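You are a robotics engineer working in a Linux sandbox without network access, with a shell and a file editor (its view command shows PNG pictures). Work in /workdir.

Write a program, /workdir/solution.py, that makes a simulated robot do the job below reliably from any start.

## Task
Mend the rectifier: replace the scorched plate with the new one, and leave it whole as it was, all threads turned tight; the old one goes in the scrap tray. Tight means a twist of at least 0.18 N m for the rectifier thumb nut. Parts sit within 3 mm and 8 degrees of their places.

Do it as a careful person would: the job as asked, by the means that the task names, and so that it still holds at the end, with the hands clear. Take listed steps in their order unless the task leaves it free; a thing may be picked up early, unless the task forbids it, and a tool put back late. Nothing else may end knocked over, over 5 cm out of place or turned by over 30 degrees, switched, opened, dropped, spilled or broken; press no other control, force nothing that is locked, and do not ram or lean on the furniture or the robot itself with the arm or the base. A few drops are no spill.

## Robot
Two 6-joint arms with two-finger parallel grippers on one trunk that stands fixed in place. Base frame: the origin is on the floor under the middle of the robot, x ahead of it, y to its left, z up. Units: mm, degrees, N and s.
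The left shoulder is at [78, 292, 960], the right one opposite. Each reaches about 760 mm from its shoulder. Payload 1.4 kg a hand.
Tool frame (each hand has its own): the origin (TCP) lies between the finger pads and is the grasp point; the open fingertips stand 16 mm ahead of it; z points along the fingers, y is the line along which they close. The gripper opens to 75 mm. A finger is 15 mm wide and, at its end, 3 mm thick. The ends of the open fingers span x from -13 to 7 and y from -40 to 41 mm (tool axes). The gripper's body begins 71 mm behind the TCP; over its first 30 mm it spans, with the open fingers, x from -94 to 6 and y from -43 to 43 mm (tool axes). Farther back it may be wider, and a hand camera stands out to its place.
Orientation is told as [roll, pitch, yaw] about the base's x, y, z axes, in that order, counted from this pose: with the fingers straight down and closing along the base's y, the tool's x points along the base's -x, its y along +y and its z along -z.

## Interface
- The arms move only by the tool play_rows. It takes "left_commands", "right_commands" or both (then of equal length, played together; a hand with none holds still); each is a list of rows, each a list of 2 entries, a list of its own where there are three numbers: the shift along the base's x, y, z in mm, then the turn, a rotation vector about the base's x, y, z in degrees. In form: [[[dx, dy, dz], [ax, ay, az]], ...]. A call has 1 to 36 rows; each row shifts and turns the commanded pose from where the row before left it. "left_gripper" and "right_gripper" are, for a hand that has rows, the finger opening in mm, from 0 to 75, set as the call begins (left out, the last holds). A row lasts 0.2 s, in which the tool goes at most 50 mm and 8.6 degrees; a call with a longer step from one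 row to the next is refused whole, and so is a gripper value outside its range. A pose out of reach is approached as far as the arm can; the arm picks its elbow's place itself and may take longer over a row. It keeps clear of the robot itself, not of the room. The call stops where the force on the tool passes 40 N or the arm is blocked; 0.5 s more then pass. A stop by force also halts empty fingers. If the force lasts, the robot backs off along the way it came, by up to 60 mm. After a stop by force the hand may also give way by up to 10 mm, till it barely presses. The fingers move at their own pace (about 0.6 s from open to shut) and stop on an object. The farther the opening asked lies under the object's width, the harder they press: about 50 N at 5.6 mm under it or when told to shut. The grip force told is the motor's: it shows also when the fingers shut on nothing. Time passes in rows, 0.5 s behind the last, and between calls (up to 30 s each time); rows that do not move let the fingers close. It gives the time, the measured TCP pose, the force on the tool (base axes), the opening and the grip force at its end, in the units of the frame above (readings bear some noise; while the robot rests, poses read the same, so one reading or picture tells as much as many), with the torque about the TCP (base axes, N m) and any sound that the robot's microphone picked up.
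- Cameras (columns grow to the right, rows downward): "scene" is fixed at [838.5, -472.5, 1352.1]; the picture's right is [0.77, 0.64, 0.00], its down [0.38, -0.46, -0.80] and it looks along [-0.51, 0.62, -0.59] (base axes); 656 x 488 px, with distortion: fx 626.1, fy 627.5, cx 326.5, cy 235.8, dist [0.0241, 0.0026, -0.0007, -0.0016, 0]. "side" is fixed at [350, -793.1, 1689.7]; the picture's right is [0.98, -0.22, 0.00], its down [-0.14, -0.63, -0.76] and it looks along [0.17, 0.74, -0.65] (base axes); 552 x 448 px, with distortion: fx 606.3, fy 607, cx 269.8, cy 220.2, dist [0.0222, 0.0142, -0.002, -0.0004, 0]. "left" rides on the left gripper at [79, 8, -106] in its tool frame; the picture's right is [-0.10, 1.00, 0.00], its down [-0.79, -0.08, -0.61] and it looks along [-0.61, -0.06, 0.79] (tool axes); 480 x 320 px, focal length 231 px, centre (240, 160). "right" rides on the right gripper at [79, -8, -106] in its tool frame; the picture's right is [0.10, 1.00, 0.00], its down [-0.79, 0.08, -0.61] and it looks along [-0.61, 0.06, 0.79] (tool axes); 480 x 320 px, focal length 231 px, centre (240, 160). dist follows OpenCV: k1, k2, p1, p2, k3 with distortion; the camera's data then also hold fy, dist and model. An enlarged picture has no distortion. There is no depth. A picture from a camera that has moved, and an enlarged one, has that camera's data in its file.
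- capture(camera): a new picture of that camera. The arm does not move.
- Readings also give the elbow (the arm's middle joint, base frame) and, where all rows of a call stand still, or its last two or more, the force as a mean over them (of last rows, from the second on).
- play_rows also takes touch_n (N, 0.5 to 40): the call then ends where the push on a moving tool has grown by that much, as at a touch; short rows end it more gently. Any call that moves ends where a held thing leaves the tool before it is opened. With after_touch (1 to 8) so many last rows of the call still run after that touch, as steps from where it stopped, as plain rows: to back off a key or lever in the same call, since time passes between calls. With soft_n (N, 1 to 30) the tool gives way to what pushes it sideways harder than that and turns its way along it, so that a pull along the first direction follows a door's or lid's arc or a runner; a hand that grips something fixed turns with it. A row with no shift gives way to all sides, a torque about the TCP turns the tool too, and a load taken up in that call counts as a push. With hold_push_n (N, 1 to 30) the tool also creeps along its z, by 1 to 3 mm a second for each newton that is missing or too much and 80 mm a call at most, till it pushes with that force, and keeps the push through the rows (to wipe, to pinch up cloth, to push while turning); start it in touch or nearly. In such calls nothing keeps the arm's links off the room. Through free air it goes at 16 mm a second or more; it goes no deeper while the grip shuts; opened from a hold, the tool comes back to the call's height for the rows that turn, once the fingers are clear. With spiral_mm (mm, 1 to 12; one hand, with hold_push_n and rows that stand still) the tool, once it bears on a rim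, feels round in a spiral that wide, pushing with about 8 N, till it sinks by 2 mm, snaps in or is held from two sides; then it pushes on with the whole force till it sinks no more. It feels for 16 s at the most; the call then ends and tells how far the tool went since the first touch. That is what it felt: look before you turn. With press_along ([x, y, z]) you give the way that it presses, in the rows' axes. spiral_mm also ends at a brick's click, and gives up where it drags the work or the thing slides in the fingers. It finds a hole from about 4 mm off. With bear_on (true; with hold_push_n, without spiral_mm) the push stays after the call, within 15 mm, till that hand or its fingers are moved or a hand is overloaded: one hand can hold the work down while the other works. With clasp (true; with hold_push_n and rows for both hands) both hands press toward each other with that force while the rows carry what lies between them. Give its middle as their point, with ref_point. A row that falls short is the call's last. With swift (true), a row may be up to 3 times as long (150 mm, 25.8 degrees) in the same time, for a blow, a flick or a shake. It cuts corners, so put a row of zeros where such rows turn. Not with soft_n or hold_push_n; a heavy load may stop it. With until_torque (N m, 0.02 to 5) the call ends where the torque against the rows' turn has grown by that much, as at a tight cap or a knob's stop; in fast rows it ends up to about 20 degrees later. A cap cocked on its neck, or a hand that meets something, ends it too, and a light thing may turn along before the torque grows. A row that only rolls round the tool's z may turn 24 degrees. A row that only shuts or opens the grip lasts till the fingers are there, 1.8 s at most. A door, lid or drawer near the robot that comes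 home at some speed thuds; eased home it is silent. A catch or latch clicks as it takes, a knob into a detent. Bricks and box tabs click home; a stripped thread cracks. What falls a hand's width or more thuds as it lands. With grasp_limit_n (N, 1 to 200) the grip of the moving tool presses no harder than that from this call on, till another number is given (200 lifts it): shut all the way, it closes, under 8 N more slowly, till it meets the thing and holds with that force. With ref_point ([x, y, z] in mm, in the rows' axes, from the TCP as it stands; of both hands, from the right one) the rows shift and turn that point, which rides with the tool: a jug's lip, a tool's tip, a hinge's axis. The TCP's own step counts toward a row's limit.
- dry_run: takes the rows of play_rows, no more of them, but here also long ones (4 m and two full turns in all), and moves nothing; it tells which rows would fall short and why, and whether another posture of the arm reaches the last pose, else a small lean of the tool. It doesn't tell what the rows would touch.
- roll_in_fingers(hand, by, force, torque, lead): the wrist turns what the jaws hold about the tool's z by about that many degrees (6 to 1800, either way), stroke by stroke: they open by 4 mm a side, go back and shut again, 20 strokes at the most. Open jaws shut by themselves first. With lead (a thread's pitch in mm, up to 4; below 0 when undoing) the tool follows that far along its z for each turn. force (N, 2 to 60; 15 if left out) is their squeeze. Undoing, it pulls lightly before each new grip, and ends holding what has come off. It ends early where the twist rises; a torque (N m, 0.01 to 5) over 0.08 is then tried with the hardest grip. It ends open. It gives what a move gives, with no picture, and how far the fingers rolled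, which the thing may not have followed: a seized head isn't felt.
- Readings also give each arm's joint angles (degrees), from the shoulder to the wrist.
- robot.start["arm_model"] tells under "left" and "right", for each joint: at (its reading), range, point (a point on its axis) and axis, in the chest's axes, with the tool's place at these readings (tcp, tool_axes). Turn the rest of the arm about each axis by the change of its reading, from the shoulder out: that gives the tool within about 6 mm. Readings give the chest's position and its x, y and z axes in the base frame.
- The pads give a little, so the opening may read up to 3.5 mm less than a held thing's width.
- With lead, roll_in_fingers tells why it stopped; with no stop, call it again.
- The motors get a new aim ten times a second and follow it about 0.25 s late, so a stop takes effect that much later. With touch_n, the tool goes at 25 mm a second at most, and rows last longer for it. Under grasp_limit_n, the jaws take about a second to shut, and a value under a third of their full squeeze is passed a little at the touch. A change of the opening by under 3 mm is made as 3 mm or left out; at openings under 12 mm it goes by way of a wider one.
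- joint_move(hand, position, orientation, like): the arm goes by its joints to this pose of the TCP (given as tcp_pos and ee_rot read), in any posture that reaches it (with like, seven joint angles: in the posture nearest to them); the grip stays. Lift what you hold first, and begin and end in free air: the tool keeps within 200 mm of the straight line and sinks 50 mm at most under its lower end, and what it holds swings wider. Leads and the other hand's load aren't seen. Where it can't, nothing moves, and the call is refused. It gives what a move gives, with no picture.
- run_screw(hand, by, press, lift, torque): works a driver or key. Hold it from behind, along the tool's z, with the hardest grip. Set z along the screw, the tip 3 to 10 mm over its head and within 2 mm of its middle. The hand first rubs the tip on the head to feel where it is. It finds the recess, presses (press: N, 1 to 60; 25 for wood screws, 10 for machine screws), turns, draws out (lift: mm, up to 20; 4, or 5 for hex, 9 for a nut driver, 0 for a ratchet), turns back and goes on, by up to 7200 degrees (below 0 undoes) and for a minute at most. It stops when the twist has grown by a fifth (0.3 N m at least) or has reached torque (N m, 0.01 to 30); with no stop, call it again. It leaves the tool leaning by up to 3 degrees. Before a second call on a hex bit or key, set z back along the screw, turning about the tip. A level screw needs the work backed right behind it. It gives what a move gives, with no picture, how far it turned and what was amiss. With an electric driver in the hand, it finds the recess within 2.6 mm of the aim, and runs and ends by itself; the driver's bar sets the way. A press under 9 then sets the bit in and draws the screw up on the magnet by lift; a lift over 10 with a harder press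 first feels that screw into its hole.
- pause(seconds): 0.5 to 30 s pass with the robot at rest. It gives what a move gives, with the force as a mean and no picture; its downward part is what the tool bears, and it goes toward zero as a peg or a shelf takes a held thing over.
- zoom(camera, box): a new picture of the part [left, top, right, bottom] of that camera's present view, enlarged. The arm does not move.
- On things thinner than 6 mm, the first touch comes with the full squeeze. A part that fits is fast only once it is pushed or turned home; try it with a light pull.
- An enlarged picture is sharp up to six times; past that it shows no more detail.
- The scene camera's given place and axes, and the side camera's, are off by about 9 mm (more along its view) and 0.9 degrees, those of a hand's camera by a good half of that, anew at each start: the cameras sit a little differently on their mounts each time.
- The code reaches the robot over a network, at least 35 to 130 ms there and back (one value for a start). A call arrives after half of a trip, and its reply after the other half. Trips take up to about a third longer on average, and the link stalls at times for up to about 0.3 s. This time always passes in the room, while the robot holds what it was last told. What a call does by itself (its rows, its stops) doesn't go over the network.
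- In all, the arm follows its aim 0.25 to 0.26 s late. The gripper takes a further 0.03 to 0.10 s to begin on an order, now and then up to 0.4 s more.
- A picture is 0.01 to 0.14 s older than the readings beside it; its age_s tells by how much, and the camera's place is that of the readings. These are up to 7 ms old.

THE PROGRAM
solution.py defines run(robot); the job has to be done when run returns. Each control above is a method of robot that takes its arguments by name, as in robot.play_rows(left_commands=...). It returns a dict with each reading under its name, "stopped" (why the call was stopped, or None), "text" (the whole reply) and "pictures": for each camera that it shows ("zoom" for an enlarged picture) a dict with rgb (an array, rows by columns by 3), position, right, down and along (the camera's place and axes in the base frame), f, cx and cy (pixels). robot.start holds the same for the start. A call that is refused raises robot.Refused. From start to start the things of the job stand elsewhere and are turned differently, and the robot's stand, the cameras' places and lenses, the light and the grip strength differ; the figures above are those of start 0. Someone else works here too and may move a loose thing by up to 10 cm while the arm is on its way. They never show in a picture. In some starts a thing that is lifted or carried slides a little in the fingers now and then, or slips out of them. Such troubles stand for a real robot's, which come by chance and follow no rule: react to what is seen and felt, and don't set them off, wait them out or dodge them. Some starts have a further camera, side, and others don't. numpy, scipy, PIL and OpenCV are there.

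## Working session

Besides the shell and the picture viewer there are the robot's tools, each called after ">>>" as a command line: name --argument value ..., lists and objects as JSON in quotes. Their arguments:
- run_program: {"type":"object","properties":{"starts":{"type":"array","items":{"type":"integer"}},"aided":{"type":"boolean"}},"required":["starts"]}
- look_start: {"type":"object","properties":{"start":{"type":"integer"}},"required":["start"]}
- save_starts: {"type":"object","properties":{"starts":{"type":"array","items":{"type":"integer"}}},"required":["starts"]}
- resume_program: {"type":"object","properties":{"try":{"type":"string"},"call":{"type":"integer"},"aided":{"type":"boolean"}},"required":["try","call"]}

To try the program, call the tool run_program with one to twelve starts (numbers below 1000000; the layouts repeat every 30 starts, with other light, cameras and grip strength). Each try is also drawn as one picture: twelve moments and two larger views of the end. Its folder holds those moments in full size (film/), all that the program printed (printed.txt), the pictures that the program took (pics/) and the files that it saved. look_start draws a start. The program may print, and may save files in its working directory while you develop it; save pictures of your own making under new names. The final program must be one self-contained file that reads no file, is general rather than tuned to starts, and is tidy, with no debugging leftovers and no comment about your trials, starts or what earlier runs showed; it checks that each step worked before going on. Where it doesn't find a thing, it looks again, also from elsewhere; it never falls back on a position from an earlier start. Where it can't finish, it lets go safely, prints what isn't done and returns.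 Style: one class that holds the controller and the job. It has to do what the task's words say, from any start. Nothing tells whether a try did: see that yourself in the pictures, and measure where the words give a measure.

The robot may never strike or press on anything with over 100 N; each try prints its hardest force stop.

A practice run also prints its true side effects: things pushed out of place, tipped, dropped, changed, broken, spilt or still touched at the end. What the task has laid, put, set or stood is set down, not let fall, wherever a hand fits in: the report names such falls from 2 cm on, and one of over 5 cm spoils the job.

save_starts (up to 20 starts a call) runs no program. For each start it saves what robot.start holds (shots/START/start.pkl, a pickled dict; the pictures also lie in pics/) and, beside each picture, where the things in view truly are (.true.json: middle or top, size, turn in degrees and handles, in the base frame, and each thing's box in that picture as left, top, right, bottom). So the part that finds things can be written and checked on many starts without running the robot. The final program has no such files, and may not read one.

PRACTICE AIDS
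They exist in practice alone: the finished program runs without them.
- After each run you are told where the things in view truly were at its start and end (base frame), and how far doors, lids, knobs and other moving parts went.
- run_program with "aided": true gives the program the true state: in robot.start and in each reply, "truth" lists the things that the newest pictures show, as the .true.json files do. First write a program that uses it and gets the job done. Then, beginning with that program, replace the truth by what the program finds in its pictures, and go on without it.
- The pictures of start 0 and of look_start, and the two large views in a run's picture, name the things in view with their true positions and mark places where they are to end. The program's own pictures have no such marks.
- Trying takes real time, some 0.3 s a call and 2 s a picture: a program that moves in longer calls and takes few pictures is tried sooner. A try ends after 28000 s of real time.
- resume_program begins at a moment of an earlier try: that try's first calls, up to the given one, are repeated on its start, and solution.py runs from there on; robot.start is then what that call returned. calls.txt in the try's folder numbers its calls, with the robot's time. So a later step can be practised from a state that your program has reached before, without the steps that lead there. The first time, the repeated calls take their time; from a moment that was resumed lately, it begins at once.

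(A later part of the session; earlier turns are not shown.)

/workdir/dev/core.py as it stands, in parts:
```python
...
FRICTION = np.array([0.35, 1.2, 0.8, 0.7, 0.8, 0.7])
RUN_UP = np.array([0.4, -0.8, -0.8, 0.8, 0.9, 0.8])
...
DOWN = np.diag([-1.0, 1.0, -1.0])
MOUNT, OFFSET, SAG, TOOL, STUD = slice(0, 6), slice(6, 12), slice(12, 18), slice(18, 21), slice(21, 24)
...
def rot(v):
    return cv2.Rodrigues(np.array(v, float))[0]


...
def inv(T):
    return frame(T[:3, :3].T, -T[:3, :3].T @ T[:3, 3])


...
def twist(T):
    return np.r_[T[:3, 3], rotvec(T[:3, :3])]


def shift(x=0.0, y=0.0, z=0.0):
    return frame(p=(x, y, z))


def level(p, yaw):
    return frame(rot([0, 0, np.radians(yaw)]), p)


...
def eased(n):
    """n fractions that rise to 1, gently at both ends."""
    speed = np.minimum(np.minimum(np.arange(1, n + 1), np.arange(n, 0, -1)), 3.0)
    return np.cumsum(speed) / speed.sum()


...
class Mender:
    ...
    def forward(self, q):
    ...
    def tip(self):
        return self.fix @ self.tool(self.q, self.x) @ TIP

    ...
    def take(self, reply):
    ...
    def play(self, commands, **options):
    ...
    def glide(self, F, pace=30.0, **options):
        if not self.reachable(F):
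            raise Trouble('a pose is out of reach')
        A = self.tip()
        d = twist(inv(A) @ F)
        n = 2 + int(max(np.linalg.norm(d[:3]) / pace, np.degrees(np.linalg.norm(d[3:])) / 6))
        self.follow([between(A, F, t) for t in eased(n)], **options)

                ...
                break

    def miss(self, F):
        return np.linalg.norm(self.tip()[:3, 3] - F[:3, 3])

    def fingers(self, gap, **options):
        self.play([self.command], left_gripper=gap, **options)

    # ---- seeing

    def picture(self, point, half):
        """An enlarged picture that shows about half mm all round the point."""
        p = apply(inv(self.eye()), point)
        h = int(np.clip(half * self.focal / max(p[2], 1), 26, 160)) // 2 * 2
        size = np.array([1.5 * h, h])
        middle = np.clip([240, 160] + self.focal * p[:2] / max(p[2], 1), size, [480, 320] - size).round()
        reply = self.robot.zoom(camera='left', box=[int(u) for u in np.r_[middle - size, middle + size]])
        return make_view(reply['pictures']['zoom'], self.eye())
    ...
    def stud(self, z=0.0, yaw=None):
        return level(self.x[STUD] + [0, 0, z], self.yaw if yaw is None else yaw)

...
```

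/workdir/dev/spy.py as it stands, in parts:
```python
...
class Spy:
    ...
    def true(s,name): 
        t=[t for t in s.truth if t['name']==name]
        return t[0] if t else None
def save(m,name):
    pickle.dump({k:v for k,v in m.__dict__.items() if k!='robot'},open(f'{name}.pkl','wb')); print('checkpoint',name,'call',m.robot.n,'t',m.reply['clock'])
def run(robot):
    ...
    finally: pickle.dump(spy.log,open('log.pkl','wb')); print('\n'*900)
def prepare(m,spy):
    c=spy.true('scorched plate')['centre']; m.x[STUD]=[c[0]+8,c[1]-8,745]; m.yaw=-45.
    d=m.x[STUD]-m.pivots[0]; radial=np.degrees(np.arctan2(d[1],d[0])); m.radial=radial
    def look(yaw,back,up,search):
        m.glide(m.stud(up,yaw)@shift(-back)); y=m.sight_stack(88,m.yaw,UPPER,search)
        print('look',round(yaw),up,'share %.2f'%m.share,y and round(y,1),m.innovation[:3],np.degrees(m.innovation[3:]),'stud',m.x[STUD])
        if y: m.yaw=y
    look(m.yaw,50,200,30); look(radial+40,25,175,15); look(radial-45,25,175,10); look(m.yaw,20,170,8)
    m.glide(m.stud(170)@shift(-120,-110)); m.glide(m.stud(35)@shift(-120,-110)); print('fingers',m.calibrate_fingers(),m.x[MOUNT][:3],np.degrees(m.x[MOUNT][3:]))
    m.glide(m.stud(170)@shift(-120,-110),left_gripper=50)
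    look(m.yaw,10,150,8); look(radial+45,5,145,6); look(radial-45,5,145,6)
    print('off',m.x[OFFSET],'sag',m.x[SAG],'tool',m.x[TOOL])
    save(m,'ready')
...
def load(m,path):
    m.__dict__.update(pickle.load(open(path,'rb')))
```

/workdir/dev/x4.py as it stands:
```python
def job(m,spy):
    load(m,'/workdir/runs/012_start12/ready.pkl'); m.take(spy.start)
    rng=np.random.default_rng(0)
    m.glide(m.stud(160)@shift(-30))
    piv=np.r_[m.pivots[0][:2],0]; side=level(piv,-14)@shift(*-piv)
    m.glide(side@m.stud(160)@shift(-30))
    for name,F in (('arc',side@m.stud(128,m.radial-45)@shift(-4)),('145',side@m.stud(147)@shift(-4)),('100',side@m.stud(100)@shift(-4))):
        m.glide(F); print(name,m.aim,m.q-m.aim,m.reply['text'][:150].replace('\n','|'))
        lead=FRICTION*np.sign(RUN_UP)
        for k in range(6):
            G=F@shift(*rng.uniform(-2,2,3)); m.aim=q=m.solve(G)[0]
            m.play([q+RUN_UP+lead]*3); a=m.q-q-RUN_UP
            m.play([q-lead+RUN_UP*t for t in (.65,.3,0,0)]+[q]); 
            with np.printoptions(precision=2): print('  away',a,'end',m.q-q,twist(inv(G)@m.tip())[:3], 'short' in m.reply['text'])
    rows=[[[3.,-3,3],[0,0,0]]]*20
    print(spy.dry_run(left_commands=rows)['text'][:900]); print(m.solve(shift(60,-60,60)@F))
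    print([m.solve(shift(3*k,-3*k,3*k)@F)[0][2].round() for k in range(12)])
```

>>> resume_program --try "012_start12" --call 21 --aided true

```text
start 12: the program crashed; ended at 33 s after 0 calls; force stops 0; side effects: none; picture: runs/013_start12/film.png
truly, at the start (base frame, mm): black lug middle [503.0, 22.0, 776.0], turned -45.0 degrees; rectifier plate middle [513.0, 32.0, 784.0], turned -45.0 degrees; plate spacer middle [513.0, 32.0, 792.0], turned -45.0 degrees; rectifier plate middle [513.0, 32.0, 800.0], turned -45.0 degrees; plate spacer middle [513.0, 32.0, 808.0], turned -45.0 degrees; new plate middle [403.0, 135.0, 760.0], turned -45.0 degrees; plate spacer middle [513.0, 32.0, 824.0], turned -45.0 degrees; rectifier plate middle [513.0, 32.0, 832.0], turned -45.0 degrees; red lug middle [503.0, 22.0, 840.0], turned -45.0 degrees; stack insulator middle [513.0, 32.0, 848.0], turned -45.0 degrees; pressure ring middle [513.0, 32.0, 856.0], turned -45.0 degrees; rectifier thumb nut middle [513.0, 32.0, 867.0], turned -45.0 degrees; scorched plate middle [513.0, 32.0, 816.0], turned -45.0 degrees; scrap top [569.0, -115.0, 744.0], turned -11.0 degrees; plate rest middle [403.0, 135.0, 751.0], turned -45.0 degrees; vacuum tube middle [442.0, 279.0, 785.0], turned -45.0 degrees
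truly, at the end (base frame, mm): black lug middle [503.0, 22.0, 776.0], turned -45.0 degrees; rectifier plate middle [513.0, 32.0, 784.0], turned -45.0 degrees; plate spacer middle [513.0, 32.0, 792.0], turned -45.0 degrees; rectifier plate middle [513.0, 32.0, 800.0], turned -45.0 degrees; plate spacer middle [513.0, 32.0, 808.0], turned -45.0 degrees; new plate middle [403.0, 135.0, 760.0], turned -45.0 degrees; plate spacer middle [513.0, 32.0, 824.0], turned -45.0 degrees; rectifier plate middle [513.0, 32.0, 832.0], turned -45.0 degrees; red lug middle [503.0, 22.0, 840.0], turned -45.0 degrees; stack insulator middle [513.0, 32.0, 848.0], turned -45.0 degrees; pressure ring middle [513.0, 32.0, 856.0], turned -45.0 degrees; rectifier thumb nut middle [513.0, 32.0, 867.0], turned -45.0 degrees; scorched plate middle [513.0, 32.0, 816.0], turned -45.0 degrees; scrap top [569.0, -115.0, 744.0], turned -11.0 degrees; rectifier block middle [513.0, 32.0, 809.0], turned -45.0 degrees; vacuum tube middle [583.0, 138.0, 787.0], turned -45.0 degrees
Traceback (most recent call last):
  File "solution.py", line 419, in run
    spy=Spy(robot); m=Mender(spy); spy.m=m
                      ~~~~~~^^^^^
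  File "solution.py", line 212, in __init__
    self.mount = inv(read_tool(start)) @ told_pose(start['pictures']['left'])
                                                   ~~~~~~~~~~~~~~~~~^^^^^^^^
KeyError: 'left'
```

```bash
cd /workdir; ls runs | tail -2; grep -v '^$' runs/013_*/printed.txt
```

```text
012_start3
013_start12
Traceback (most recent call last):
  File "solution.py", line 419, in run
    spy=Spy(robot); m=Mender(spy); spy.m=m
                      ~~~~~~^^^^^
  File "solution.py", line 212, in __init__
    self.mount = inv(read_tool(start)) @ told_pose(start['pictures']['left'])
                                                   ~~~~~~~~~~~~~~~~~^^^^^^^^
KeyError: 'left'
```

```bash
cd /workdir; python3 - <<'E'
s=open('dev/spy.py').read()
s=s.replace("    spy=Spy(robot); m=Mender(spy); spy.m=m\n","""    spy=Spy(robot)
    if globals().get('RESUME'):
        m=Mender.__new__(Mender); m.robot=spy; spy.m=m; load(m,RESUME); spy.n=m.__dict__.pop('calls',0)
    else: m=Mender(spy); spy.m=m
""").replace("pickle.dump({k:v for k,v in m.__dict__.items() if k!='robot'},","pickle.dump(dict({k:v for k,v in m.__dict__.items() if k!='robot'},calls=m.robot.n),")
open('dev/spy.py','w').write(s)
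s=open('dev/x4.py').read()
s="RESUME='/workdir/runs/012_start12/ready.pkl'\n"+s.replace("    load(m,'/workdir/runs/012_start12/ready.pkl'); m.take(spy.start)\n","")
open('dev/x4.py','w').write(s)
E
cat dev/core.py dev/spy.py dev/x4.py > solution.py
```

```text
(no output)
```

>>> resume_program --try "012_start12" --call 21 --aided true

```text
start 12: the program ran to its end; ended at 92 s after 42 calls; force stops 0; side effects: none; picture: runs/014_start12/film.png
truly, at the start (base frame, mm): black lug middle [503.0, 22.0, 776.0], turned -45.0 degrees; rectifier plate middle [513.0, 32.0, 784.0], turned -45.0 degrees; plate spacer middle [513.0, 32.0, 792.0], turned -45.0 degrees; rectifier plate middle [513.0, 32.0, 800.0], turned -45.0 degrees; plate spacer middle [513.0, 32.0, 808.0], turned -45.0 degrees; new plate middle [403.0, 135.0, 760.0], turned -45.0 degrees; plate spacer middle [513.0, 32.0, 824.0], turned -45.0 degrees; rectifier plate middle [513.0, 32.0, 832.0], turned -45.0 degrees; red lug middle [503.0, 22.0, 840.0], turned -45.0 degrees; stack insulator middle [513.0, 32.0, 848.0], turned -45.0 degrees; pressure ring middle [513.0, 32.0, 856.0], turned -45.0 degrees; rectifier thumb nut middle [513.0, 32.0, 867.0], turned -45.0 degrees; scorched plate middle [513.0, 32.0, 816.0], turned -45.0 degrees; scrap top [569.0, -115.0, 744.0], turned -11.0 degrees; plate rest middle [403.0, 135.0, 751.0], turned -45.0 degrees; vacuum tube middle [442.0, 279.0, 785.0], turned -45.0 degrees
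truly, at the end (base frame, mm): black lug middle [503.0, 22.0, 776.0], turned -45.0 degrees; rectifier plate middle [513.0, 32.0, 784.0], turned -45.0 degrees; plate spacer middle [513.0, 32.0, 792.0], turned -45.0 degrees; rectifier plate middle [513.0, 32.0, 800.0], turned -45.0 degrees; plate spacer middle [513.0, 32.0, 808.0], turned -45.0 degrees; new plate middle [403.0, 135.0, 760.0], turned -45.0 degrees; plate spacer middle [513.0, 32.0, 824.0], turned -45.0 degrees; rectifier plate middle [513.0, 32.0, 832.0], turned -45.0 degrees; red lug middle [503.0, 22.0, 840.0], turned -45.0 degrees; stack insulator middle [513.0, 32.0, 848.0], turned -45.0 degrees; pressure ring middle [513.0, 32.0, 856.0], turned -45.0 degrees; rectifier thumb nut middle [513.0, 32.0, 867.0], turned -45.0 degrees; scorched plate middle [513.0, 32.0, 816.0], turned -45.0 degrees; scrap top [569.0, -115.0, 744.0], turned -11.0 degrees; rectifier block middle [513.0, 32.0, 809.0], turned -45.0 degrees; scrap tray middle [569.0, -115.0, 751.0], turned -11.0 degrees
31 14.31 -6.    3.27 22.01] end [-2.54 -4.13 13.51 -5.8   3.55 22.21] [-31.5    6.21 -28.02] False
100 [ 43.5  52.5  56.6  51.   82.7 -14.3] [-2.9 -2.3  9.6 -4.2  3.2 22. ] clock: 75.1|left_tcp_pos: [425.6, -36.1, 832.2]|left_ee_rot: [-6.3, -16.1, -32.5]|left_contact_force: [1.1, -0.5, 0.7]|left_wrist_torque: [0.02, -0.02
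  away [-2.98 -2.37 10.35 -4.19  3.11 21.97] end [-2.8  -2.17  9.58 -3.98  3.22 21.68] [-30.98   7.99 -25.83] False
  away [-2.87 -2.22  9.42 -3.97  3.18 22.05] end [-2.73 -1.97  9.61 -3.8   3.31 21.76] [-32.64   7.08 -27.67] False
  away [-2.7  -2.2  10.36 -4.29  3.22 22.13] end [-2.74 -2.07  9.55 -4.02  3.26 22.03] [-30.84   7.44 -26.47] False
  away [-2.84 -2.36 10.83 -4.35  3.04 21.83] end [-2.73 -2.05  9.64 -3.95  3.33 22.06] [-31.35   7.48 -27.09] False
  away [-2.55 -1.58  9.12 -3.46  3.14 21.99] end [-2.67 -1.83  8.72 -3.58  3.34 22.1 ] [-29.01   7.43 -24.72] False
  away [-2.76 -2.22  9.51 -3.95  3.21 21.98] end [-2.74 -2.02  9.22 -4.03  3.32 21.98] [-29.6    7.87 -25.25] False
left hand would fall short: row 11, 12, 13, 14, 15, 16, 17, 18, 19, 20 (row 11: the arm would meet the other arm; short by 5.0 mm and 0.0 degrees; no clear posture reaches the last pose from here; it does with the tool turned by [-17.0, -25.0, 3.0] degrees about the base axes)
(array([ 43.6,  88.5,  25. ,  86. ,  82.8, -14.1]), np.float64(312.73151445357547))
[np.float64(57.0), np.float64(53.0), np.float64(50.0), np.float64(46.0), np.float64(42.0), np.float64(38.0), np.float64(31.0), np.float64(25.0), np.float64(25.0), np.float64(25.0), np.float64(25.0), np.float64(25.0)]
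```

```bash
cd /workdir; grep -v '^$' runs/014_*/printed.txt
```

```text
arc [ 42.4  57.2  41.   67.6  73.1 -46. ] [ -1.1 -10.7  15.3  -8.4   7.7  25.5] clock: 38.2|left_tcp_pos: [426.9, -37.8, 904.0]|left_ee_rot: [-2.1, -20.0, -62.9]|left_contact_force: [-3.9, 3.4, -1.1]|left_wrist_torque: [0.02, 0.01
  away [-1.61 -9.62 15.29 -8.51  6.65 24.47] end [-1.53 -5.58 14.46 -8.11  5.53 23.46] [-30.78 -12.09 -18.68] False
  away [-1.36 -6.18 15.04 -8.24  5.6  23.37] end [-1.66 -5.59 14.2  -7.89  5.41 23.37] [-30.79 -10.96 -17.36] False
  away [-1.91 -5.67 15.87 -8.93  4.98 23.11] end [-1.67 -5.73 15.07 -8.75  5.24 23.25] [-30.3  -10.78 -19.85] False
  away [-1.88 -5.47 16.13 -9.29  4.83 22.63] end [-1.83 -5.19 15.4  -9.23  4.72 22.86] [-30.58 -10.92 -25.63] False
  away [-2.12 -5.05 14.71 -9.11  4.61 22.54] end [-1.98 -4.77 14.28 -8.44  4.9  22.74] [-31.6   -9.23 -24.41] False
  away [-1.68 -4.48 15.06 -8.68  4.69 22.82] end [-1.91 -4.87 14.38 -8.65  4.81 22.62] [-30.58  -9.31 -23.88] False
145 [ 43.5  52.4  46.   61.7  82.7 -14.3] [-2.8 -2.9 13.2 -5.2  3.  21.4] clock: 55.8|left_tcp_pos: [421.0, -33.4, 867.3]|left_ee_rot: [-6.1, -14.2, -33.3]|left_contact_force: [0.6, -0.9, -0.7]|left_wrist_torque: [-0.02, 0.0
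  away [-2.77 -4.11 12.81 -5.21  3.37 21.82] end [-2.71 -3.4  12.05 -4.88  3.39 21.89] [-31.06   7.55 -27.62] False
  away [-2.71 -4.41 13.06 -5.3   3.3  22.14] end [-2.64 -4.14 13.11 -5.73  3.4  21.93] [-30.65   6.99 -26.24] False
  away [-2.96 -4.6  14.35 -6.36  3.35 21.95] end [-2.73 -4.22 13.6  -5.71  3.36 21.75] [-32.25   7.5  -27.8 ] False
  away [-2.74 -4.23 13.71 -5.53  3.26 21.85] end [-2.62 -4.14 13.12 -5.57  3.38 22.01] [-30.23   6.96 -26.09] False
  away [-2.64 -4.59 13.1  -5.3   3.14 21.85] end [-2.67 -4.37 13.4  -5.71  3.44 22.06] [-31.47   7.19 -25.62] False
  away [-2.6  -4.31 14.31 -6.    3.27 22.01] end [-2.54 -4.13 13.51 -5.8   3.55 22.21] [-31.5    6.21 -28.02] False
100 [ 43.5  52.5  56.6  51.   82.7 -14.3] [-2.9 -2.3  9.6 -4.2  3.2 22. ] clock: 75.1|left_tcp_pos: [425.6, -36.1, 832.2]|left_ee_rot: [-6.3, -16.1, -32.5]|left_contact_force: [1.1, -0.5, 0.7]|left_wrist_torque: [0.02, -0.02
  away [-2.98 -2.37 10.35 -4.19  3.11 21.97] end [-2.8  -2.17  9.58 -3.98  3.22 21.68] [-30.98   7.99 -25.83] False
  away [-2.87 -2.22  9.42 -3.97  3.18 22.05] end [-2.73 -1.97  9.61 -3.8   3.31 21.76] [-32.64   7.08 -27.67] False
  away [-2.7  -2.2  10.36 -4.29  3.22 22.13] end [-2.74 -2.07  9.55 -4.02  3.26 22.03] [-30.84   7.44 -26.47] False
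  away [-2.84 -2.36 10.83 -4.35  3.04 21.83] end [-2.73 -2.05  9.64 -3.95  3.33 22.06] [-31.35   7.48 -27.09] False
  away [-2.55 -1.58  9.12 -3.46  3.14 21.99] end [-2.67 -1.83  8.72 -3.58  3.34 22.1 ] [-29.01   7.43 -24.72] False
  away [-2.76 -2.22  9.51 -3.95  3.21 21.98] end [-2.74 -2.02  9.22 -4.03  3.32 21.98] [-29.6    7.87 -25.25] False
left hand would fall short: row 11, 12, 13, 14, 15, 16, 17, 18, 19, 20 (row 11: the arm would meet the other arm; short by 5.0 mm and 0.0 degrees; no clear posture reaches the last pose from here; it does with the tool turned by [-17.0, -25.0, 3.0] degrees about the base axes)
(array([ 43.6,  88.5,  25. ,  86. ,  82.8, -14.1]), np.float64(312.73151445357547))
[np.float64(57.0), np.float64(53.0), np.float64(50.0), np.float64(46.0), np.float64(42.0), np.float64(38.0), np.float64(31.0), np.float64(25.0), np.float64(25.0), np.float64(25.0), np.float64(25.0), np.float64(25.0)]
```

```bash
cd /workdir; python3 - <<'E'
s=open('dev/core.py').read()
s=s.replace('''    # ---- seeing
''','''    def clear_right_arm(self):
        start = self.robot.start
        pivot = np.add(start['arm_model']['right']['point'][0], start['chest position'])
        arm = np.array(start['right_tcp_pos']) - pivot
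        turns = eased(14) * (-50 - np.degrees(np.arctan2(arm[1], arm[0])))
        places = [rot([0, 0, np.radians(a)]) @ arm for a in np.r_[0, turns]]
        rows = [[list(d), [0, 0, a]] for d, a in zip(np.diff(places, axis=0), np.diff(turns, prepend=0))]
        self.take(self.robot.play_rows(right_commands=rows))

    # ---- seeing
''').replace("eased(14) * (-50","eased(18) * (-50")
open('dev/core.py','w').write(s)
s=open('dev/spy.py').read()
s=s.replace("def prepare(m,spy):\n","def prepare(m,spy):\n    m.clear_right_arm()\n")
open('dev/spy.py','w').write(s)
s=open('dev/x4.py').read()
s=s.replace("RESUME='/workdir/runs/012_start12/ready.pkl'\n","").replace("    rng=","    m.clear_right_arm(); print(m.reply['right_tcp_pos'],m.reply['right_joint angles']); c=spy.true('scorched plate')['centre']; m.x[STUD]=[c[0],c[1],740]; m.yaw=-45.; m.radial=-30.6\n    rng=")
open('dev/x4.py','w').write(s)
E
python3 - <<'E'
import pickle,numpy as np
for i in range(30):
    s=pickle.load(open(f'/workdir/shots/{i}/start.pkl','rb')); print(np.round(s['right_tcp_pos']).astype(int),np.round(s['left_tcp_pos']).astype(int),end=' ' if i%4<3 else '\n')
E
cat dev/core.py dev/spy.py dev/x4.py > solution.py
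```

```text
[ 264  -72 1020] [ 282  180 1019] [262 -80 986] [337 209 986] [270  -5 987] [293 262 986] [271  15 986] [283 277 986]
[259 -79 986] [336 210 986] [268 -40 986] [ 282  179 1027] [268 -28 986] [295 262 986] [269 -24 986] [295 264 985]
[ 265  -68 1010] [ 282  181 1020] [268 -35 986] [315 238 986] [ 313 -115  986] [292 164 986] [265 -59 986] [288 169 986]
[ 305 -130  986] [296 150 986] [270  15 986] [302 253 986] [262 -55 986] [324 225 986] [270 -12 987] [284 274 986]
[ 314 -112  987] [290 166 986] [265 -58 986] [294 153 986] [ 265  -58 1009] [289 271 985] [ 300 -141  986] [292 158 985]
[269 -24 986] [276 281 985] [ 313 -107  986] [297 152 986] [270 -14 987] [284 269 987] [270 -14 987] [299 335 985]
[258 -83 986] [337 269 986] [263 -75 986] [ 271  197 1027] [264 -73 986] [ 279  186 1007] [ 313 -114  986] [327 218 986]
[269 -25 986] [327 219 986] [268 -30 987] [338 313 987] 
```

>>> run_program --starts '[12]' --aided true

```text
start 12: the program ran to its end; ended at 66 s after 43 calls; force stops 0; side effects: none; picture: runs/015_start12/film.png
truly, at the start (base frame, mm): black lug middle [503.0, 22.0, 776.0], turned -45.0 degrees; rectifier plate middle [513.0, 32.0, 784.0], turned -45.0 degrees; plate spacer middle [513.0, 32.0, 792.0], turned -45.0 degrees; rectifier plate middle [513.0, 32.0, 800.0], turned -45.0 degrees; plate spacer middle [513.0, 32.0, 808.0], turned -45.0 degrees; new plate middle [403.0, 135.0, 760.0], turned -45.0 degrees; plate spacer middle [513.0, 32.0, 824.0], turned -45.0 degrees; rectifier plate middle [513.0, 32.0, 832.0], turned -45.0 degrees; red lug middle [503.0, 22.0, 840.0], turned -45.0 degrees; stack insulator middle [513.0, 32.0, 848.0], turned -45.0 degrees; pressure ring middle [513.0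, 32.0, 856.0], turned -45.0 degrees; rectifier thumb nut middle [513.0, 32.0, 867.0], turned -45.0 degrees; scorched plate middle [513.0, 32.0, 816.0], turned -45.0 degrees; scrap top [569.0, -115.0, 744.0], turned -11.0 degrees; plate rest middle [403.0, 135.0, 751.0], turned -45.0 degrees; vacuum tube middle [442.0, 279.0, 785.0], turned -45.0 degrees
truly, at the end (base frame, mm): black lug middle [503.0, 22.0, 776.0], turned -45.0 degrees; rectifier plate middle [513.0, 32.0, 784.0], turned -45.0 degrees; plate spacer middle [513.0, 32.0, 792.0], turned -45.0 degrees; rectifier plate middle [513.0, 32.0, 800.0], turned -45.0 degrees; plate spacer middle [513.0, 32.0, 808.0], turned -45.0 degrees; new plate middle [403.0, 135.0, 760.0], turned -45.0 degrees; plate spacer middle [513.0, 32.0, 824.0], turned -45.0 degrees; rectifier plate middle [513.0, 32.0, 832.0], turned -45.0 degrees; red lug middle [503.0, 22.0, 840.0], turned -45.0 degrees; stack insulator middle [513.0, 32.0, 848.0], turned -45.0 degrees; pressure ring middle [513.0, 32.0, 856.0], turned -45.0 degrees; rectifier thumb nut middle [513.0, 32.0, 867.0], turned -45.0 degrees; scorched plate middle [513.0, 32.0, 816.0], turned -45.0 degrees; scrap top [569.0, -115.0, 744.0], turned -11.0 degrees; rectifier block middle [513.0, 32.0, 809.0], turned -45.0 degrees; scrap tray middle [569.0, -115.0, 751.0], turned -11.0 degrees
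4  0.42  0.71 -0.32  0.09  0.12] end [ 0.09 -0.23  0.01  0.1   0.2   0.33] [-0.14 -0.53  1.91] False
100 [ 44.1  52.7  54.9  52.   84.9 -14.1] [0.1 0.6 0.  0.5 0.1 0.1] clock: 48.9|left_tcp_pos: [432.0, -66.7, 856.8]|left_ee_rot: [0.0, -19.9, -59.0]|left_contact_force: [-0.9, 1.0, -0.4]|left_wrist_torque: [0.02, -0.01
  away [ 0.17  0.81 -0.64  0.56  0.22  0.32] end [ 0.13  0.14  0.87 -0.25  0.23  0.23] [-3.11 -1.48 -5.46] False
  away [-0.11  0.62 -0.07  0.12  0.18  0.09] end [ 0.02 -0.06  0.53  0.11  0.08  0.23] [-2.83 -0.91 -2.24] False
  away [ 0.02  0.43 -0.64  0.38  0.04 -0.  ] end [ 0.14 -0.25  0.78 -0.21  0.15  0.29] [-2.02 -1.65 -1.57] False
  away [ 0.15  0.11 -0.05  0.1   0.05  0.22] end [ 0.01 -0.56  1.09 -0.26  0.11  0.3 ] [-2.86 -0.78 -0.39] False
  away [ 0.2   0.63 -0.52  0.41  0.08  0.35] end [ 0.15 -0.04  0.73 -0.14  0.14  0.46] [-2.46 -1.97 -3.19] False
  away [ 0.06  0.35  0.59 -0.14  0.03  0.17] end [-0.06 -0.23 -0.04  0.43  0.14  0.14] [-1.47  0.5   1.91] False
left hand would fall short: row 8, 9, 10, 11, 12, 13, 14, 15, 16, 17, 18, 19, 20 (row 8: the arm can't take that pose from this posture; short by 6.0 mm and 0.0 degrees; no clear posture reaches the last pose from here; it does with the tool turned by [-8.0, -28.0, 8.0] degrees about the base axes)
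(array([ 44.2,  88.8,  25. ,  86. ,  84.9, -14. ]), np.float64(321.31356106747313))
[np.float64(55.0), np.float64(52.0), np.float64(48.0), np.float64(44.0), np.float64(40.0), np.float64(34.0), np.float64(27.0), np.float64(25.0), np.float64(25.0), np.float64(25.0), np.float64(25.0), np.float64(25.0)]
```

```bash
cd /workdir; grep -v '^$' runs/015_*/printed.txt | cut -c1-330
```

```text
[248.2, -524.6, 986.2] [-54.3, 12.7, 0.0, 89.1, 78.2, 90.0, 29.9]
arc [ 43.1  57.5  39.   68.3  75.6 -44.7] [ 0.1 -0.3 -0.6  0.3  0.   0.2] clock: 11.9|left_tcp_pos: [436.5, -69.4, 896.1]|left_ee_rot: [1.2, -21.2, -89.9]|left_contact_force: [-0.9, 1.0, 0.8]|left_wrist_torque: [-0.01, 0.01,
  away [-0.07  0.63 -0.73  0.45 -0.09  0.1 ] end [0.01 0.01 0.56 0.25 0.22 0.13] [-2.79 -2.16 -2.92] False
  away [ 0.09  0.33 -0.08  0.19 -0.   -0.11] end [ 0.08 -0.19  0.37  0.15  0.22 -0.03] [-1.26 -1.34 -0.26] False
  away [-0.05 -0.15  0.07  0.06  0.07 -0.13] end [ 0.17 -0.53 -0.43 -0.16  0.34  0.09] [2.51 1.91 6.84] False
  away [-0.01 -0.36 -1.25  0.63  0.2  -0.11] end [ 0.07 -0.11  0.43 -0.24  0.34  0.19] [-0.6  -0.21 -1.1 ] False
  away [ 0.01 -0.05 -0.24 -0.32  0.17 -0.02] end [ 0.05 -0.55  1.07 -0.32  0.19  0.07] [-1.47 -1.38 -0.24] False
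  away [ 0.26 -0.18 -0.53  0.78  0.09  0.06] end [ 0.04 -0.49  0.75 -0.15  0.1  -0.14] [-1.08 -1.02  0.73] False
145 [ 44.1  52.9  43.7  62.9  84.9 -14.1] [-0.2  0.8 -0.3  0.2 -0.2 -0.3] clock: 30.8|left_tcp_pos: [434.9, -67.2, 904.1]|left_ee_rot: [-0.1, -20.4, -59.2]|left_contact_force: [0.6, -0.4, 0.5]|left_wrist_torque: [0.01, -0.02
  away [ 0.05  1.09 -1.17  0.95 -0.12  0.07] end [-0.07  0.11  0.55  0.15 -0.03  0.05] [-3.05 -0.29 -3.75] False
  away [ 0.01  0.39 -0.11 -0.08  0.04 -0.11] end [ 0.05 -0.26  0.66 -0.18  0.13  0.16] [-1.47 -0.62 -0.92] False
  away [ 0.17 -0.44 -1.14  0.6   0.17  0.  ] end [ 0.25 -0.53  0.75 -0.41  0.25  0.32] [-0.11 -1.88  1.09] False
  away [ 0.17 -0.59 -0.16  0.38  0.1  -0.03] end [ 0.1  -0.17  0.25  0.49  0.18  0.3 ] [-2.74 -1.34 -0.07] False
  away [ 0.14  0.92 -0.87  0.88  0.16  0.12] end [ 0.13  0.27 -0.    0.4   0.16  0.38] [-1.87 -1.5  -2.61] False
  away [ 0.04  0.42  0.71 -0.32  0.09  0.12] end [ 0.09 -0.23  0.01  0.1   0.2   0.33] [-0.14 -0.53  1.91] False
100 [ 44.1  52.7  54.9  52.   84.9 -14.1] [0.1 0.6 0.  0.5 0.1 0.1] clock: 48.9|left_tcp_pos: [432.0, -66.7, 856.8]|left_ee_rot: [0.0, -19.9, -59.0]|left_contact_force: [-0.9, 1.0, -0.4]|left_wrist_torque: [0.02, -0.01
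  away [ 0.17  0.81 -0.64  0.56  0.22  0.32] end [ 0.13  0.14  0.87 -0.25  0.23  0.23] [-3.11 -1.48 -5.46] False
  away [-0.11  0.62 -0.07  0.12  0.18  0.09] end [ 0.02 -0.06  0.53  0.11  0.08  0.23] [-2.83 -0.91 -2.24] False
  away [ 0.02  0.43 -0.64  0.38  0.04 -0.  ] end [ 0.14 -0.25  0.78 -0.21  0.15  0.29] [-2.02 -1.65 -1.57] False
  away [ 0.15  0.11 -0.05  0.1   0.05  0.22] end [ 0.01 -0.56  1.09 -0.26  0.11  0.3 ] [-2.86 -0.78 -0.39] False
  away [ 0.2   0.63 -0.52  0.41  0.08  0.35] end [ 0.15 -0.04  0.73 -0.14  0.14  0.46] [-2.46 -1.97 -3.19] False
  away [ 0.06  0.35  0.59 -0.14  0.03  0.17] end [-0.06 -0.23 -0.04  0.43  0.14  0.14] [-1.47  0.5   1.91] False
left hand would fall short: row 8, 9, 10, 11, 12, 13, 14, 15, 16, 17, 18, 19, 20 (row 8: the arm can't take that pose from this posture; short by 6.0 mm and 0.0 degrees; no clear posture reaches the last pose from here; it does with the tool turned by [-8.0, -28.0, 8.0] degrees about the base axes)
(array([ 44.2,  88.8,  25. ,  86. ,  84.9, -14. ]), np.float64(321.31356106747313))
[np.float64(55.0), np.float64(52.0), np.float64(48.0), np.float64(44.0), np.float64(40.0), np.float64(34.0), np.float64(27.0), np.float64(25.0), np.float64(25.0), np.float64(25.0), np.float64(25.0), np.float64(25.0)]
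```

```bash
cd /workdir; cat > dev/x4.py <<'E'
def job(m,spy):
    m.clear_right_arm(); c=spy.true('scorched plate')['centre']; m.x[STUD]=[c[0],c[1],740]; m.yaw=-45.
    rng=np.random.default_rng(0)
    m.glide(m.stud(160)@shift(-30))
    piv=np.r_[m.pivots[0][:2],0]; side=level(piv,-14)@shift(*-piv)
    m.glide(side@m.stud(160)@shift(-30)); F=side@m.stud(140)@shift(-4); m.glide(F); q0=m.aim.copy()
    def trial(name,mask,back,ramp,hold=3,n=9):
        mask=np.array(mask,float); E=[]
        for k in range(n):
            q=np.where(mask!=0,q0+rng.uniform(-.4,.4,6),q0); lead=FRICTION*mask
            m.play([q-mask*back-lead]*hold+[q+lead-mask*back*t for t in ramp]+[q]); E.append(m.q-q)
        E=np.array(E)
        with np.printoptions(precision=2):
            print(name,'mean',E.mean(0),'std',E.std(0))
            for j in np.nonzero(mask)[0]: print('     ',j,E[:,j])
    trial('j4 ramp',[0,0,1,0,0,0],.8,(.65,.3,0,0))
    trial('j4 step',[0,0,1,0,0,0],.6,(0,0,0))
    trial('j456 ramp',[0,0,1,-1,-1,0],.8,(.65,.3,0,0))
    trial('j56 step',[0,0,0,-1,-1,0],.6,(0,0,0),2)
    trial('j2 step',[0,1,0,0,0,0],.6,(0,0,0))
    trial('j2 slow',[0,1,0,0,0,0],1.,(1,.8,.6,.4,.2,0,0))
    trial('j2 up',[0,-1,0,0,0,0],.8,(.65,.3,0,0))
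    for j in (1,2):
        for sg in (1,-1):
            out=[]
            for a in np.arange(1.0,2.7,.2):
                e=np.zeros(6); e[j]=sg*a*FRICTION[j]; q=m.q.copy(); c=q0.copy(); c[j]=q[j]; m.play([c,c+e,c]); out.append((m.q-q)[j])
            with np.printoptions(precision=2): print('pulse',j,sg,np.array(out))
E
cat dev/core.py dev/spy.py dev/x4.py > solution.py
```

```text
(no output)
```

>>> run_program --starts '[12]' --aided true

```text
start 12: the program ran to its end; ended at 189 s after 103 calls; force stops 0; side effects: none; picture: runs/016_start12/film.png
truly, at the start (base frame, mm): black lug middle [503.0, 22.0, 776.0], turned -45.0 degrees; rectifier plate middle [513.0, 32.0, 784.0], turned -45.0 degrees; plate spacer middle [513.0, 32.0, 792.0], turned -45.0 degrees; rectifier plate middle [513.0, 32.0, 800.0], turned -45.0 degrees; plate spacer middle [513.0, 32.0, 808.0], turned -45.0 degrees; new plate middle [403.0, 135.0, 760.0], turned -45.0 degrees; plate spacer middle [513.0, 32.0, 824.0], turned -45.0 degrees; rectifier plate middle [513.0, 32.0, 832.0], turned -45.0 degrees; red lug middle [503.0, 22.0, 840.0], turned -45.0 degrees; stack insulator middle [513.0, 32.0, 848.0], turned -45.0 degrees; pressure ring middle [513.0, 32.0, 856.0], turned -45.0 degrees; rectifier thumb nut middle [513.0, 32.0, 867.0], turned -45.0 degrees; scorched plate middle [513.0, 32.0, 816.0], turned -45.0 degrees; scrap top [569.0, -115.0, 744.0], turned -11.0 degrees; plate rest middle [403.0, 135.0, 751.0], turned -45.0 degrees; vacuum tube middle [442.0, 279.0, 785.0], turned -45.0 degrees
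truly, at the end (base frame, mm): black lug middle [503.0, 22.0, 776.0], turned -45.0 degrees; rectifier plate middle [513.0, 32.0, 784.0], turned -45.0 degrees; plate spacer middle [513.0, 32.0, 792.0], turned -45.0 degrees; rectifier plate middle [513.0, 32.0, 800.0], turned -45.0 degrees; plate spacer middle [513.0, 32.0, 808.0], turned -45.0 degrees; new plate middle [403.0, 135.0, 760.0], turned -45.0 degrees; plate spacer middle [513.0, 32.0, 824.0], turned -45.0 degrees; rectifier plate middle [513.0, 32.0, 832.0], turned -45.0 degrees; red lug middle [503.0, 22.0, 840.0], turned -45.0 degrees; stack insulator middle [513.0, 32.0, 848.0], turned -45.0 degrees; pressure ring middle [513.0, 32.0, 856.0], turned -45.0 degrees; rectifier thumb nut middle [513.0, 32.0, 867.0], turned -45.0 degrees; scorched plate middle [513.0, 32.0, 816.0], turned -45.0 degrees; scrap top [569.0, -115.0, 744.0], turned -11.0 degrees; plate rest middle [403.0, 135.0, 751.0], turned -45.0 degrees; rectifier block middle [513.0, 32.0, 809.0], turned -45.0 degrees
j4 ramp mean [-0.08 -0.14  0.19  0.14 -0.22 -0.25] std [0.04 0.03 0.5  0.12 0.01 0.01]
      2 [-0.27 -0.34  0.72  0.77  0.88  0.38 -0.02  0.15 -0.56]
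j4 step mean [-0.05 -0.14  0.22  0.36 -0.21 -0.24] std [0.03 0.02 0.32 0.04 0.01 0.01]
      2 [ 0.11  0.15  0.23  0.4   0.85  0.02  0.5   0.05 -0.36]
j456 ramp mean [-0.05 -0.09 -0.22  0.52  0.01 -0.23] std [0.05 0.02 0.25 0.16 0.12 0.01]
      2 [-0.32 -0.38  0.01 -0.34 -0.57 -0.18  0.06 -0.5   0.21]
      3 [0.45 0.41 0.53 0.63 0.81 0.48 0.32 0.73 0.35]
      4 [ 0.2   0.11 -0.12  0.11  0.02 -0.02  0.06 -0.23 -0.03]
j56 step mean [-0.04 -0.09 -0.13  0.34 -0.05 -0.22] std [0.04 0.01 0.29 0.18 0.14 0.01]
      3 [0.15 0.37 0.71 0.48 0.23 0.5  0.21 0.29 0.12]
      4 [ 0.15 -0.24 -0.16  0.01 -0.18  0.06  0.15 -0.11 -0.1 ]
j2 step mean [-0.06 -0.07 -0.22  0.39 -0.37 -0.2 ] std [0.04 0.19 0.49 0.22 0.04 0.05]
      1 [-0.22  0.07  0.27 -0.02 -0.32 -0.28 -0.16 -0.11  0.12]
j2 slow mean [ 0.02 -0.59  0.95 -0.13 -0.3  -0.18] std [0.05 0.38 0.55 0.29 0.05 0.04]
      1 [-0.22 -0.04 -0.13 -0.74 -0.82 -0.5  -0.68 -0.93 -1.27]
j2 up mean [ 0.05 -0.54  2.03 -0.79 -0.2  -0.13] std [0.03 0.18 0.34 0.13 0.03 0.01]
      1 [-0.83 -0.4  -0.51 -0.58 -0.85 -0.32 -0.52 -0.55 -0.32]
pulse 1 1 [-0.03 -0.01  0.06 -0.04 -0.02 -0.   -0.03  0.03 -0.02]
pulse 1 -1 [-0.   -0.17 -0.25 -0.25 -1.05 -0.56 -0.08 -0.52 -0.34]
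pulse 2 1 [1.65 1.5  1.4  1.5  1.89 1.68 1.9  1.79 1.31]
pulse 2 -1 [0.51 0.97 1.11 0.41 0.38 0.97 0.35 0.43 0.38]
```

```bash
cd /workdir; grep -v '^$' runs/016_*/printed.txt | cut -c1-330
```

```text
j4 ramp mean [-0.08 -0.14  0.19  0.14 -0.22 -0.25] std [0.04 0.03 0.5  0.12 0.01 0.01]
      2 [-0.27 -0.34  0.72  0.77  0.88  0.38 -0.02  0.15 -0.56]
j4 step mean [-0.05 -0.14  0.22  0.36 -0.21 -0.24] std [0.03 0.02 0.32 0.04 0.01 0.01]
      2 [ 0.11  0.15  0.23  0.4   0.85  0.02  0.5   0.05 -0.36]
j456 ramp mean [-0.05 -0.09 -0.22  0.52  0.01 -0.23] std [0.05 0.02 0.25 0.16 0.12 0.01]
      2 [-0.32 -0.38  0.01 -0.34 -0.57 -0.18  0.06 -0.5   0.21]
      3 [0.45 0.41 0.53 0.63 0.81 0.48 0.32 0.73 0.35]
      4 [ 0.2   0.11 -0.12  0.11  0.02 -0.02  0.06 -0.23 -0.03]
j56 step mean [-0.04 -0.09 -0.13  0.34 -0.05 -0.22] std [0.04 0.01 0.29 0.18 0.14 0.01]
      3 [0.15 0.37 0.71 0.48 0.23 0.5  0.21 0.29 0.12]
      4 [ 0.15 -0.24 -0.16  0.01 -0.18  0.06  0.15 -0.11 -0.1 ]
j2 step mean [-0.06 -0.07 -0.22  0.39 -0.37 -0.2 ] std [0.04 0.19 0.49 0.22 0.04 0.05]
      1 [-0.22  0.07  0.27 -0.02 -0.32 -0.28 -0.16 -0.11  0.12]
j2 slow mean [ 0.02 -0.59  0.95 -0.13 -0.3  -0.18] std [0.05 0.38 0.55 0.29 0.05 0.04]
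      1 [-0.22 -0.04 -0.13 -0.74 -0.82 -0.5  -0.68 -0.93 -1.27]
j2 up mean [ 0.05 -0.54  2.03 -0.79 -0.2  -0.13] std [0.03 0.18 0.34 0.13 0.03 0.01]
      1 [-0.83 -0.4  -0.51 -0.58 -0.85 -0.32 -0.52 -0.55 -0.32]
pulse 1 1 [-0.03 -0.01  0.06 -0.04 -0.02 -0.   -0.03  0.03 -0.02]
pulse 1 -1 [-0.   -0.17 -0.25 -0.25 -1.05 -0.56 -0.08 -0.52 -0.34]
pulse 2 1 [1.65 1.5  1.4  1.5  1.89 1.68 1.9  1.79 1.31]
pulse 2 -1 [0.51 0.97 1.11 0.41 0.38 0.97 0.35 0.43 0.38]
```

```bash
cd /workdir; cat > dev/x4.py <<'E'
def job(m,spy):
    m.clear_right_arm(); c=spy.true('scorched plate')['centre']; m.x[STUD]=[c[0],c[1],740]; m.yaw=-45.
    m.glide(m.stud(160)@shift(-30))
    piv=np.r_[m.pivots[0][:2],0]; side=level(piv,-14)@shift(*-piv)
    m.glide(side@m.stud(160)@shift(-30)); F=side@m.stud(140)@shift(-4); m.glide(F); q=m.aim.copy()
    lead=FRICTION*np.sign(RUN_UP)
    def sync():
        T=m.forward(q)[0]; t=m.reply['clock']
        m.take(spy.joint_move(hand='left',position=list(T[:3,3]),orientation=list(Rotation.from_matrix(T[:3,:3]@DOWN).as_euler('xyz',degrees=True)))); m.command=q.copy()
        print('sync',m.reply['clock']-t,m.q-q)
    def trial(name,rows,n=8,each=False):
        sync(); print(name)
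        for k in range(n):
            if each and k: sync()
            t=m.reply['clock']; m.play(rows)
            with np.printoptions(precision=2): print('   ',m.q-q,twist(inv(F)@m.tip())[:3],round(m.reply['clock']-t,2))
    pat=[q+RUN_UP+lead]*3+[q-lead+RUN_UP*t for t in (.65,.3,0,0)]
    trial('plain',pat+[q]); print(m.reply['text'][:1200].replace('\n','|'))
    trial('tail',pat+[q]*3)
    trial('synced',pat+[q],5,True)
E
cat dev/core.py dev/spy.py dev/x4.py > solution.py
```

```text
(no output)
```

>>> run_program --starts '[12]' --aided true

```text
start 12: the program ran to its end; ended at 66 s after 32 calls; force stops 0; side effects: none; picture: runs/017_start12/film.png
truly, at the start (base frame, mm): black lug middle [503.0, 22.0, 776.0], turned -45.0 degrees; rectifier plate middle [513.0, 32.0, 784.0], turned -45.0 degrees; plate spacer middle [513.0, 32.0, 792.0], turned -45.0 degrees; rectifier plate middle [513.0, 32.0, 800.0], turned -45.0 degrees; plate spacer middle [513.0, 32.0, 808.0], turned -45.0 degrees; new plate middle [403.0, 135.0, 760.0], turned -45.0 degrees; plate spacer middle [513.0, 32.0, 824.0], turned -45.0 degrees; rectifier plate middle [513.0, 32.0, 832.0], turned -45.0 degrees; red lug middle [503.0, 22.0, 840.0], turned -45.0 degrees; stack insulator middle [513.0, 32.0, 848.0], turned -45.0 degrees; pressure ring middle [513.0, 32.0, 856.0], turned -45.0 degrees; rectifier thumb nut middle [513.0, 32.0, 867.0], turned -45.0 degrees; scorched plate middle [513.0, 32.0, 816.0], turned -45.0 degrees; scrap top [569.0, -115.0, 744.0], turned -11.0 degrees; plate rest middle [403.0, 135.0, 751.0], turned -45.0 degrees; vacuum tube middle [442.0, 279.0, 785.0], turned -45.0 degrees
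truly, at the end (base frame, mm): black lug middle [503.0, 22.0, 776.0], turned -45.0 degrees; rectifier plate middle [513.0, 32.0, 784.0], turned -45.0 degrees; plate spacer middle [513.0, 32.0, 792.0], turned -45.0 degrees; rectifier plate middle [513.0, 32.0, 800.0], turned -45.0 degrees; plate spacer middle [513.0, 32.0, 808.0], turned -45.0 degrees; new plate middle [403.0, 135.0, 760.0], turned -45.0 degrees; plate spacer middle [513.0, 32.0, 824.0], turned -45.0 degrees; rectifier plate middle [513.0, 32.0, 832.0], turned -45.0 degrees; red lug middle [503.0, 22.0, 840.0], turned -45.0 degrees; stack insulator middle [513.0, 32.0, 848.0], turned -45.0 degrees; pressure ring middle [513.0, 32.0, 856.0], turned -45.0 degrees; rectifier thumb nut middle [513.0, 32.0, 867.0], turned -45.0 degrees; scorched plate middle [513.0, 32.0, 816.0], turned -45.0 degrees; scrap top [569.0, -115.0, 744.0], turned -11.0 degrees; rectifier block middle [513.0, 32.0, 809.0], turned -45.0 degrees; scrap tray middle [569.0, -115.0, 751.0], turned -11.0 degrees
2, -84.2]|right_contact_force: [-0.5, 0.5, -0.8]|right_wrist_torque: [-0.02, 0.02, 0.02]|right_finger_gap: 75.0|right_gripper_force: 0.1|right_joint angles: [-54.4, 12.8, 0.0, 88.7, 78.2, 90.0, 29.7]|right_elbow: [106.1, -363.9, 1217.0]|left joints allow a turn about the tool's z of: [100.0, -130.0]|chest position: [0.0, 0.1, 959.9]|chest axes: [[1.0, 0.0, 0.0], [0.0, 1.0, 0.0], [0.0, 0.0, 1.0]]
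sync 0.8000000000000007 [-0.  -0.2  0.2  0.1 -0.   0.3]
tail
    [ 0.03 -0.09 -0.22  0.38  0.07  0.25] [-0.64 -0.42  1.64] 2.5
    [ 0.11 -0.11  1.27 -0.32  0.18  0.25] [-3.44 -1.56 -5.23] 2.6
    [ 0.16 -0.3   0.17  0.17  0.26  0.26] [-0.89 -1.09  1.64] 2.6
    [ 0.14 -0.49  0.88 -0.31  0.27  0.25] [-1.44 -0.98  0.02] 2.6
    [ 0.06 -0.48  0.22 -0.17  0.18  0.14] [0.45 0.01 3.17] 2.6
    [ 0.1  -0.26  0.68 -0.14  0.    0.29] [-1.5  -1.56 -1.  ] 2.5
    [ 0.03 -0.49  0.79 -0.1   0.17  0.34] [-2.12 -0.63  0.33] 2.6
    [ 0.03 -0.14 -0.22  0.04 -0.02  0.36] [ 0.95 -0.46  2.29] 2.6
sync 0.7999999999999972 [ 0.  -0.1 -0.2  0.  -0.   0.4]
synced
    [ 0.07 -0.08 -0.23  0.16  0.08  0.27] [ 0.39 -0.5   1.73] 2.1
sync 0.7999999999999972 [ 0.  -0.1 -0.2  0.2  0.1  0.2]
    [ 0.02 -0.16 -0.52  0.27  0.07  0.26] [1.07 0.08 3.88] 2.4
sync 0.6999999999999957 [ 0.  -0.2 -0.5  0.3  0.1  0.3]
    [ 0.07 -0.38  0.07 -0.04  0.11  0.27] [ 0.46 -0.45  3.02] 2.2
sync 0.7999999999999972 [ 0.1 -0.4 -0.  -0.   0.1  0.2]
    [-0.05 -0.37  1.   -0.31 -0.11  0.05] [-2.18 -0.55 -1.59] 2.2
sync 0.7999999999999972 [-0.1 -0.4  1.  -0.3 -0.1  0. ]
    [-0.03 -0.37  0.5  -0.01  0.09  0.16] [-1.64  0.02  0.67] 2.2
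```

```bash
cd /workdir; grep -v '^$' runs/017_*/printed.txt | cut -c1-900
```

```text
sync 0.7000000000000011 [-0.1 -0.2  0.  -0.  -0.  -0. ]
plain
    [ 0.02 -0.15  0.19  0.26 -0.02  0.17] [-1.61 -0.86  0.15] 2.2
    [-0.   -0.17  0.56  0.13  0.01  0.19] [-2.6  -0.81 -1.43] 2.2
    [ 0.02 -0.38  1.15 -0.47  0.07  0.07] [-2.1  -0.53 -2.18] 2.1
    [ 0.04 -0.35  1.   -0.52  0.09  0.15] [-1.29 -0.53 -1.61] 2.2
    [ 0.05 -0.37  0.99 -0.33  0.08  0.25] [-1.99 -0.93 -1.57] 2.2
    [ 0.15 -0.25  0.31  0.09  0.18  0.28] [-1.07 -1.35  0.61] 2.2
    [ 0.09 -0.27 -0.44  0.03  0.18  0.06] [1.98 0.19 4.52] 2.1
    [-0.04 -0.16  0.19  0.06 -0.    0.26] [-0.88 -0.06  0.41] 2.2
clock: 29.2|left_tcp_pos: [434.1, -67.6, 903.3]|left_ee_rot: [0.2, -21.0, -58.8]|left_contact_force: [-1.5, 0.6, -0.2]|left_wrist_torque: [-0.01, -0.02, 0.0]|left_finger_gap: 75.0|left_gripper_force: 0.1|left_joint angles: [44.0, 52.5, 0.0, 46.0, 61.1, 84.9, -13.8]|left_elbow: [224.9, 139.9, 1121.0]|right_tcp_pos: [248.6, -526.0, 986.6]|right_ee_rot: [0.2, -0.2, -84.2]|right_contact_force: [-0.5, 0.5, -0.8]|right_wrist_torque: [-0.02, 0.02, 0.02]|right_finger_gap: 75.0|right_gripper_force: 0.1|right_joint angles: [-54.4, 12.8, 0.0, 88.7, 78.2, 90.0, 29.7]|right_elbow: [106.1, -363.9, 1217.0]|left joints allow a turn about the tool's z of: [100.0, -130.0]|chest position: [0.0, 0.1, 959.9]|chest axes: [[1.0, 0.0, 0.0], [0.0, 1.0, 0.0], [0.0, 0.0, 1.0]]
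sync 0.8000000000000007 [-0.  -0.2  0.2  0.1 -0.   0.3]
tail
    [ 0.03 -0.09 -0.22  0.38  0.07  0.25] [-0.64 -0.42  1.64] 2.5
    [ 0.11 -0.11  1.27 -0.32  0.18  0.25] [-3.44 -1.56 -5.23] 2.6
    [ 0.16 -0.3   0.17  0.17  0.26  0.26] [-0.89 -1.09  1.64] 2.6
    [ 0.14 -0.49  0.88 -0.31  0.27  0.25] [-1.44 -0.98  0.02] 2.6
    [ 0.06 -0.48  0.22 -0.17  0.18  0.14] [0.45 0.01 3.17] 2.6
    [ 0.1  -0.26  0.68 -0.14  0.    0.29] [-1.5  -1.56 -1.  ] 2.5
    [ 0.03 -0.49  0.79 -0.1   0.17  0.34] [-2.12 -0.63  0.33] 2.6
    [ 0.03 -0.14 -0.22  0.04 -0.02  0.36] [ 0.95 -0.46  2.29] 2.6
sync 0.7999999999999972 [ 0.  -0.1 -0.2  0.  -0.   0.4]
synced
    [ 0.07 -0.08 -0.23  0.16  0.08  0.27] [ 0.39 -0.5   1.73] 2.1
sync 0.7999999999999972 [ 0.  -0.1 -0.2  0.2  0.1  0.2]
    [ 0.02 -0.16 -0.52  0.27  0.07  0.26] [1.07 0.08 3.88] 2.4
sync 0.6999999999999957 [ 0.  -0.2 -0.5  0.3  0.1  0.3]
    [ 0.07 -0.38  0.07 -0.04  0.11  0.27] [ 0.46 -0.45  3.02] 2.2
sync 0.7999999999999972 [ 0.1 -0.4 -0.  -0.   0.1  0.2]
    [-0.05 -0.37  1.   -0.31 -0.11  0.05] [-2.18 -0.55 -1.59] 2.2
sync 0.7999999999999972 [-0.1 -0.4  1.  -0.3 -0.1  0. ]
    [-0.03 -0.37  0.5  -0.01  0.09  0.16] [-1.64  0.02  0.67] 2.2
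```

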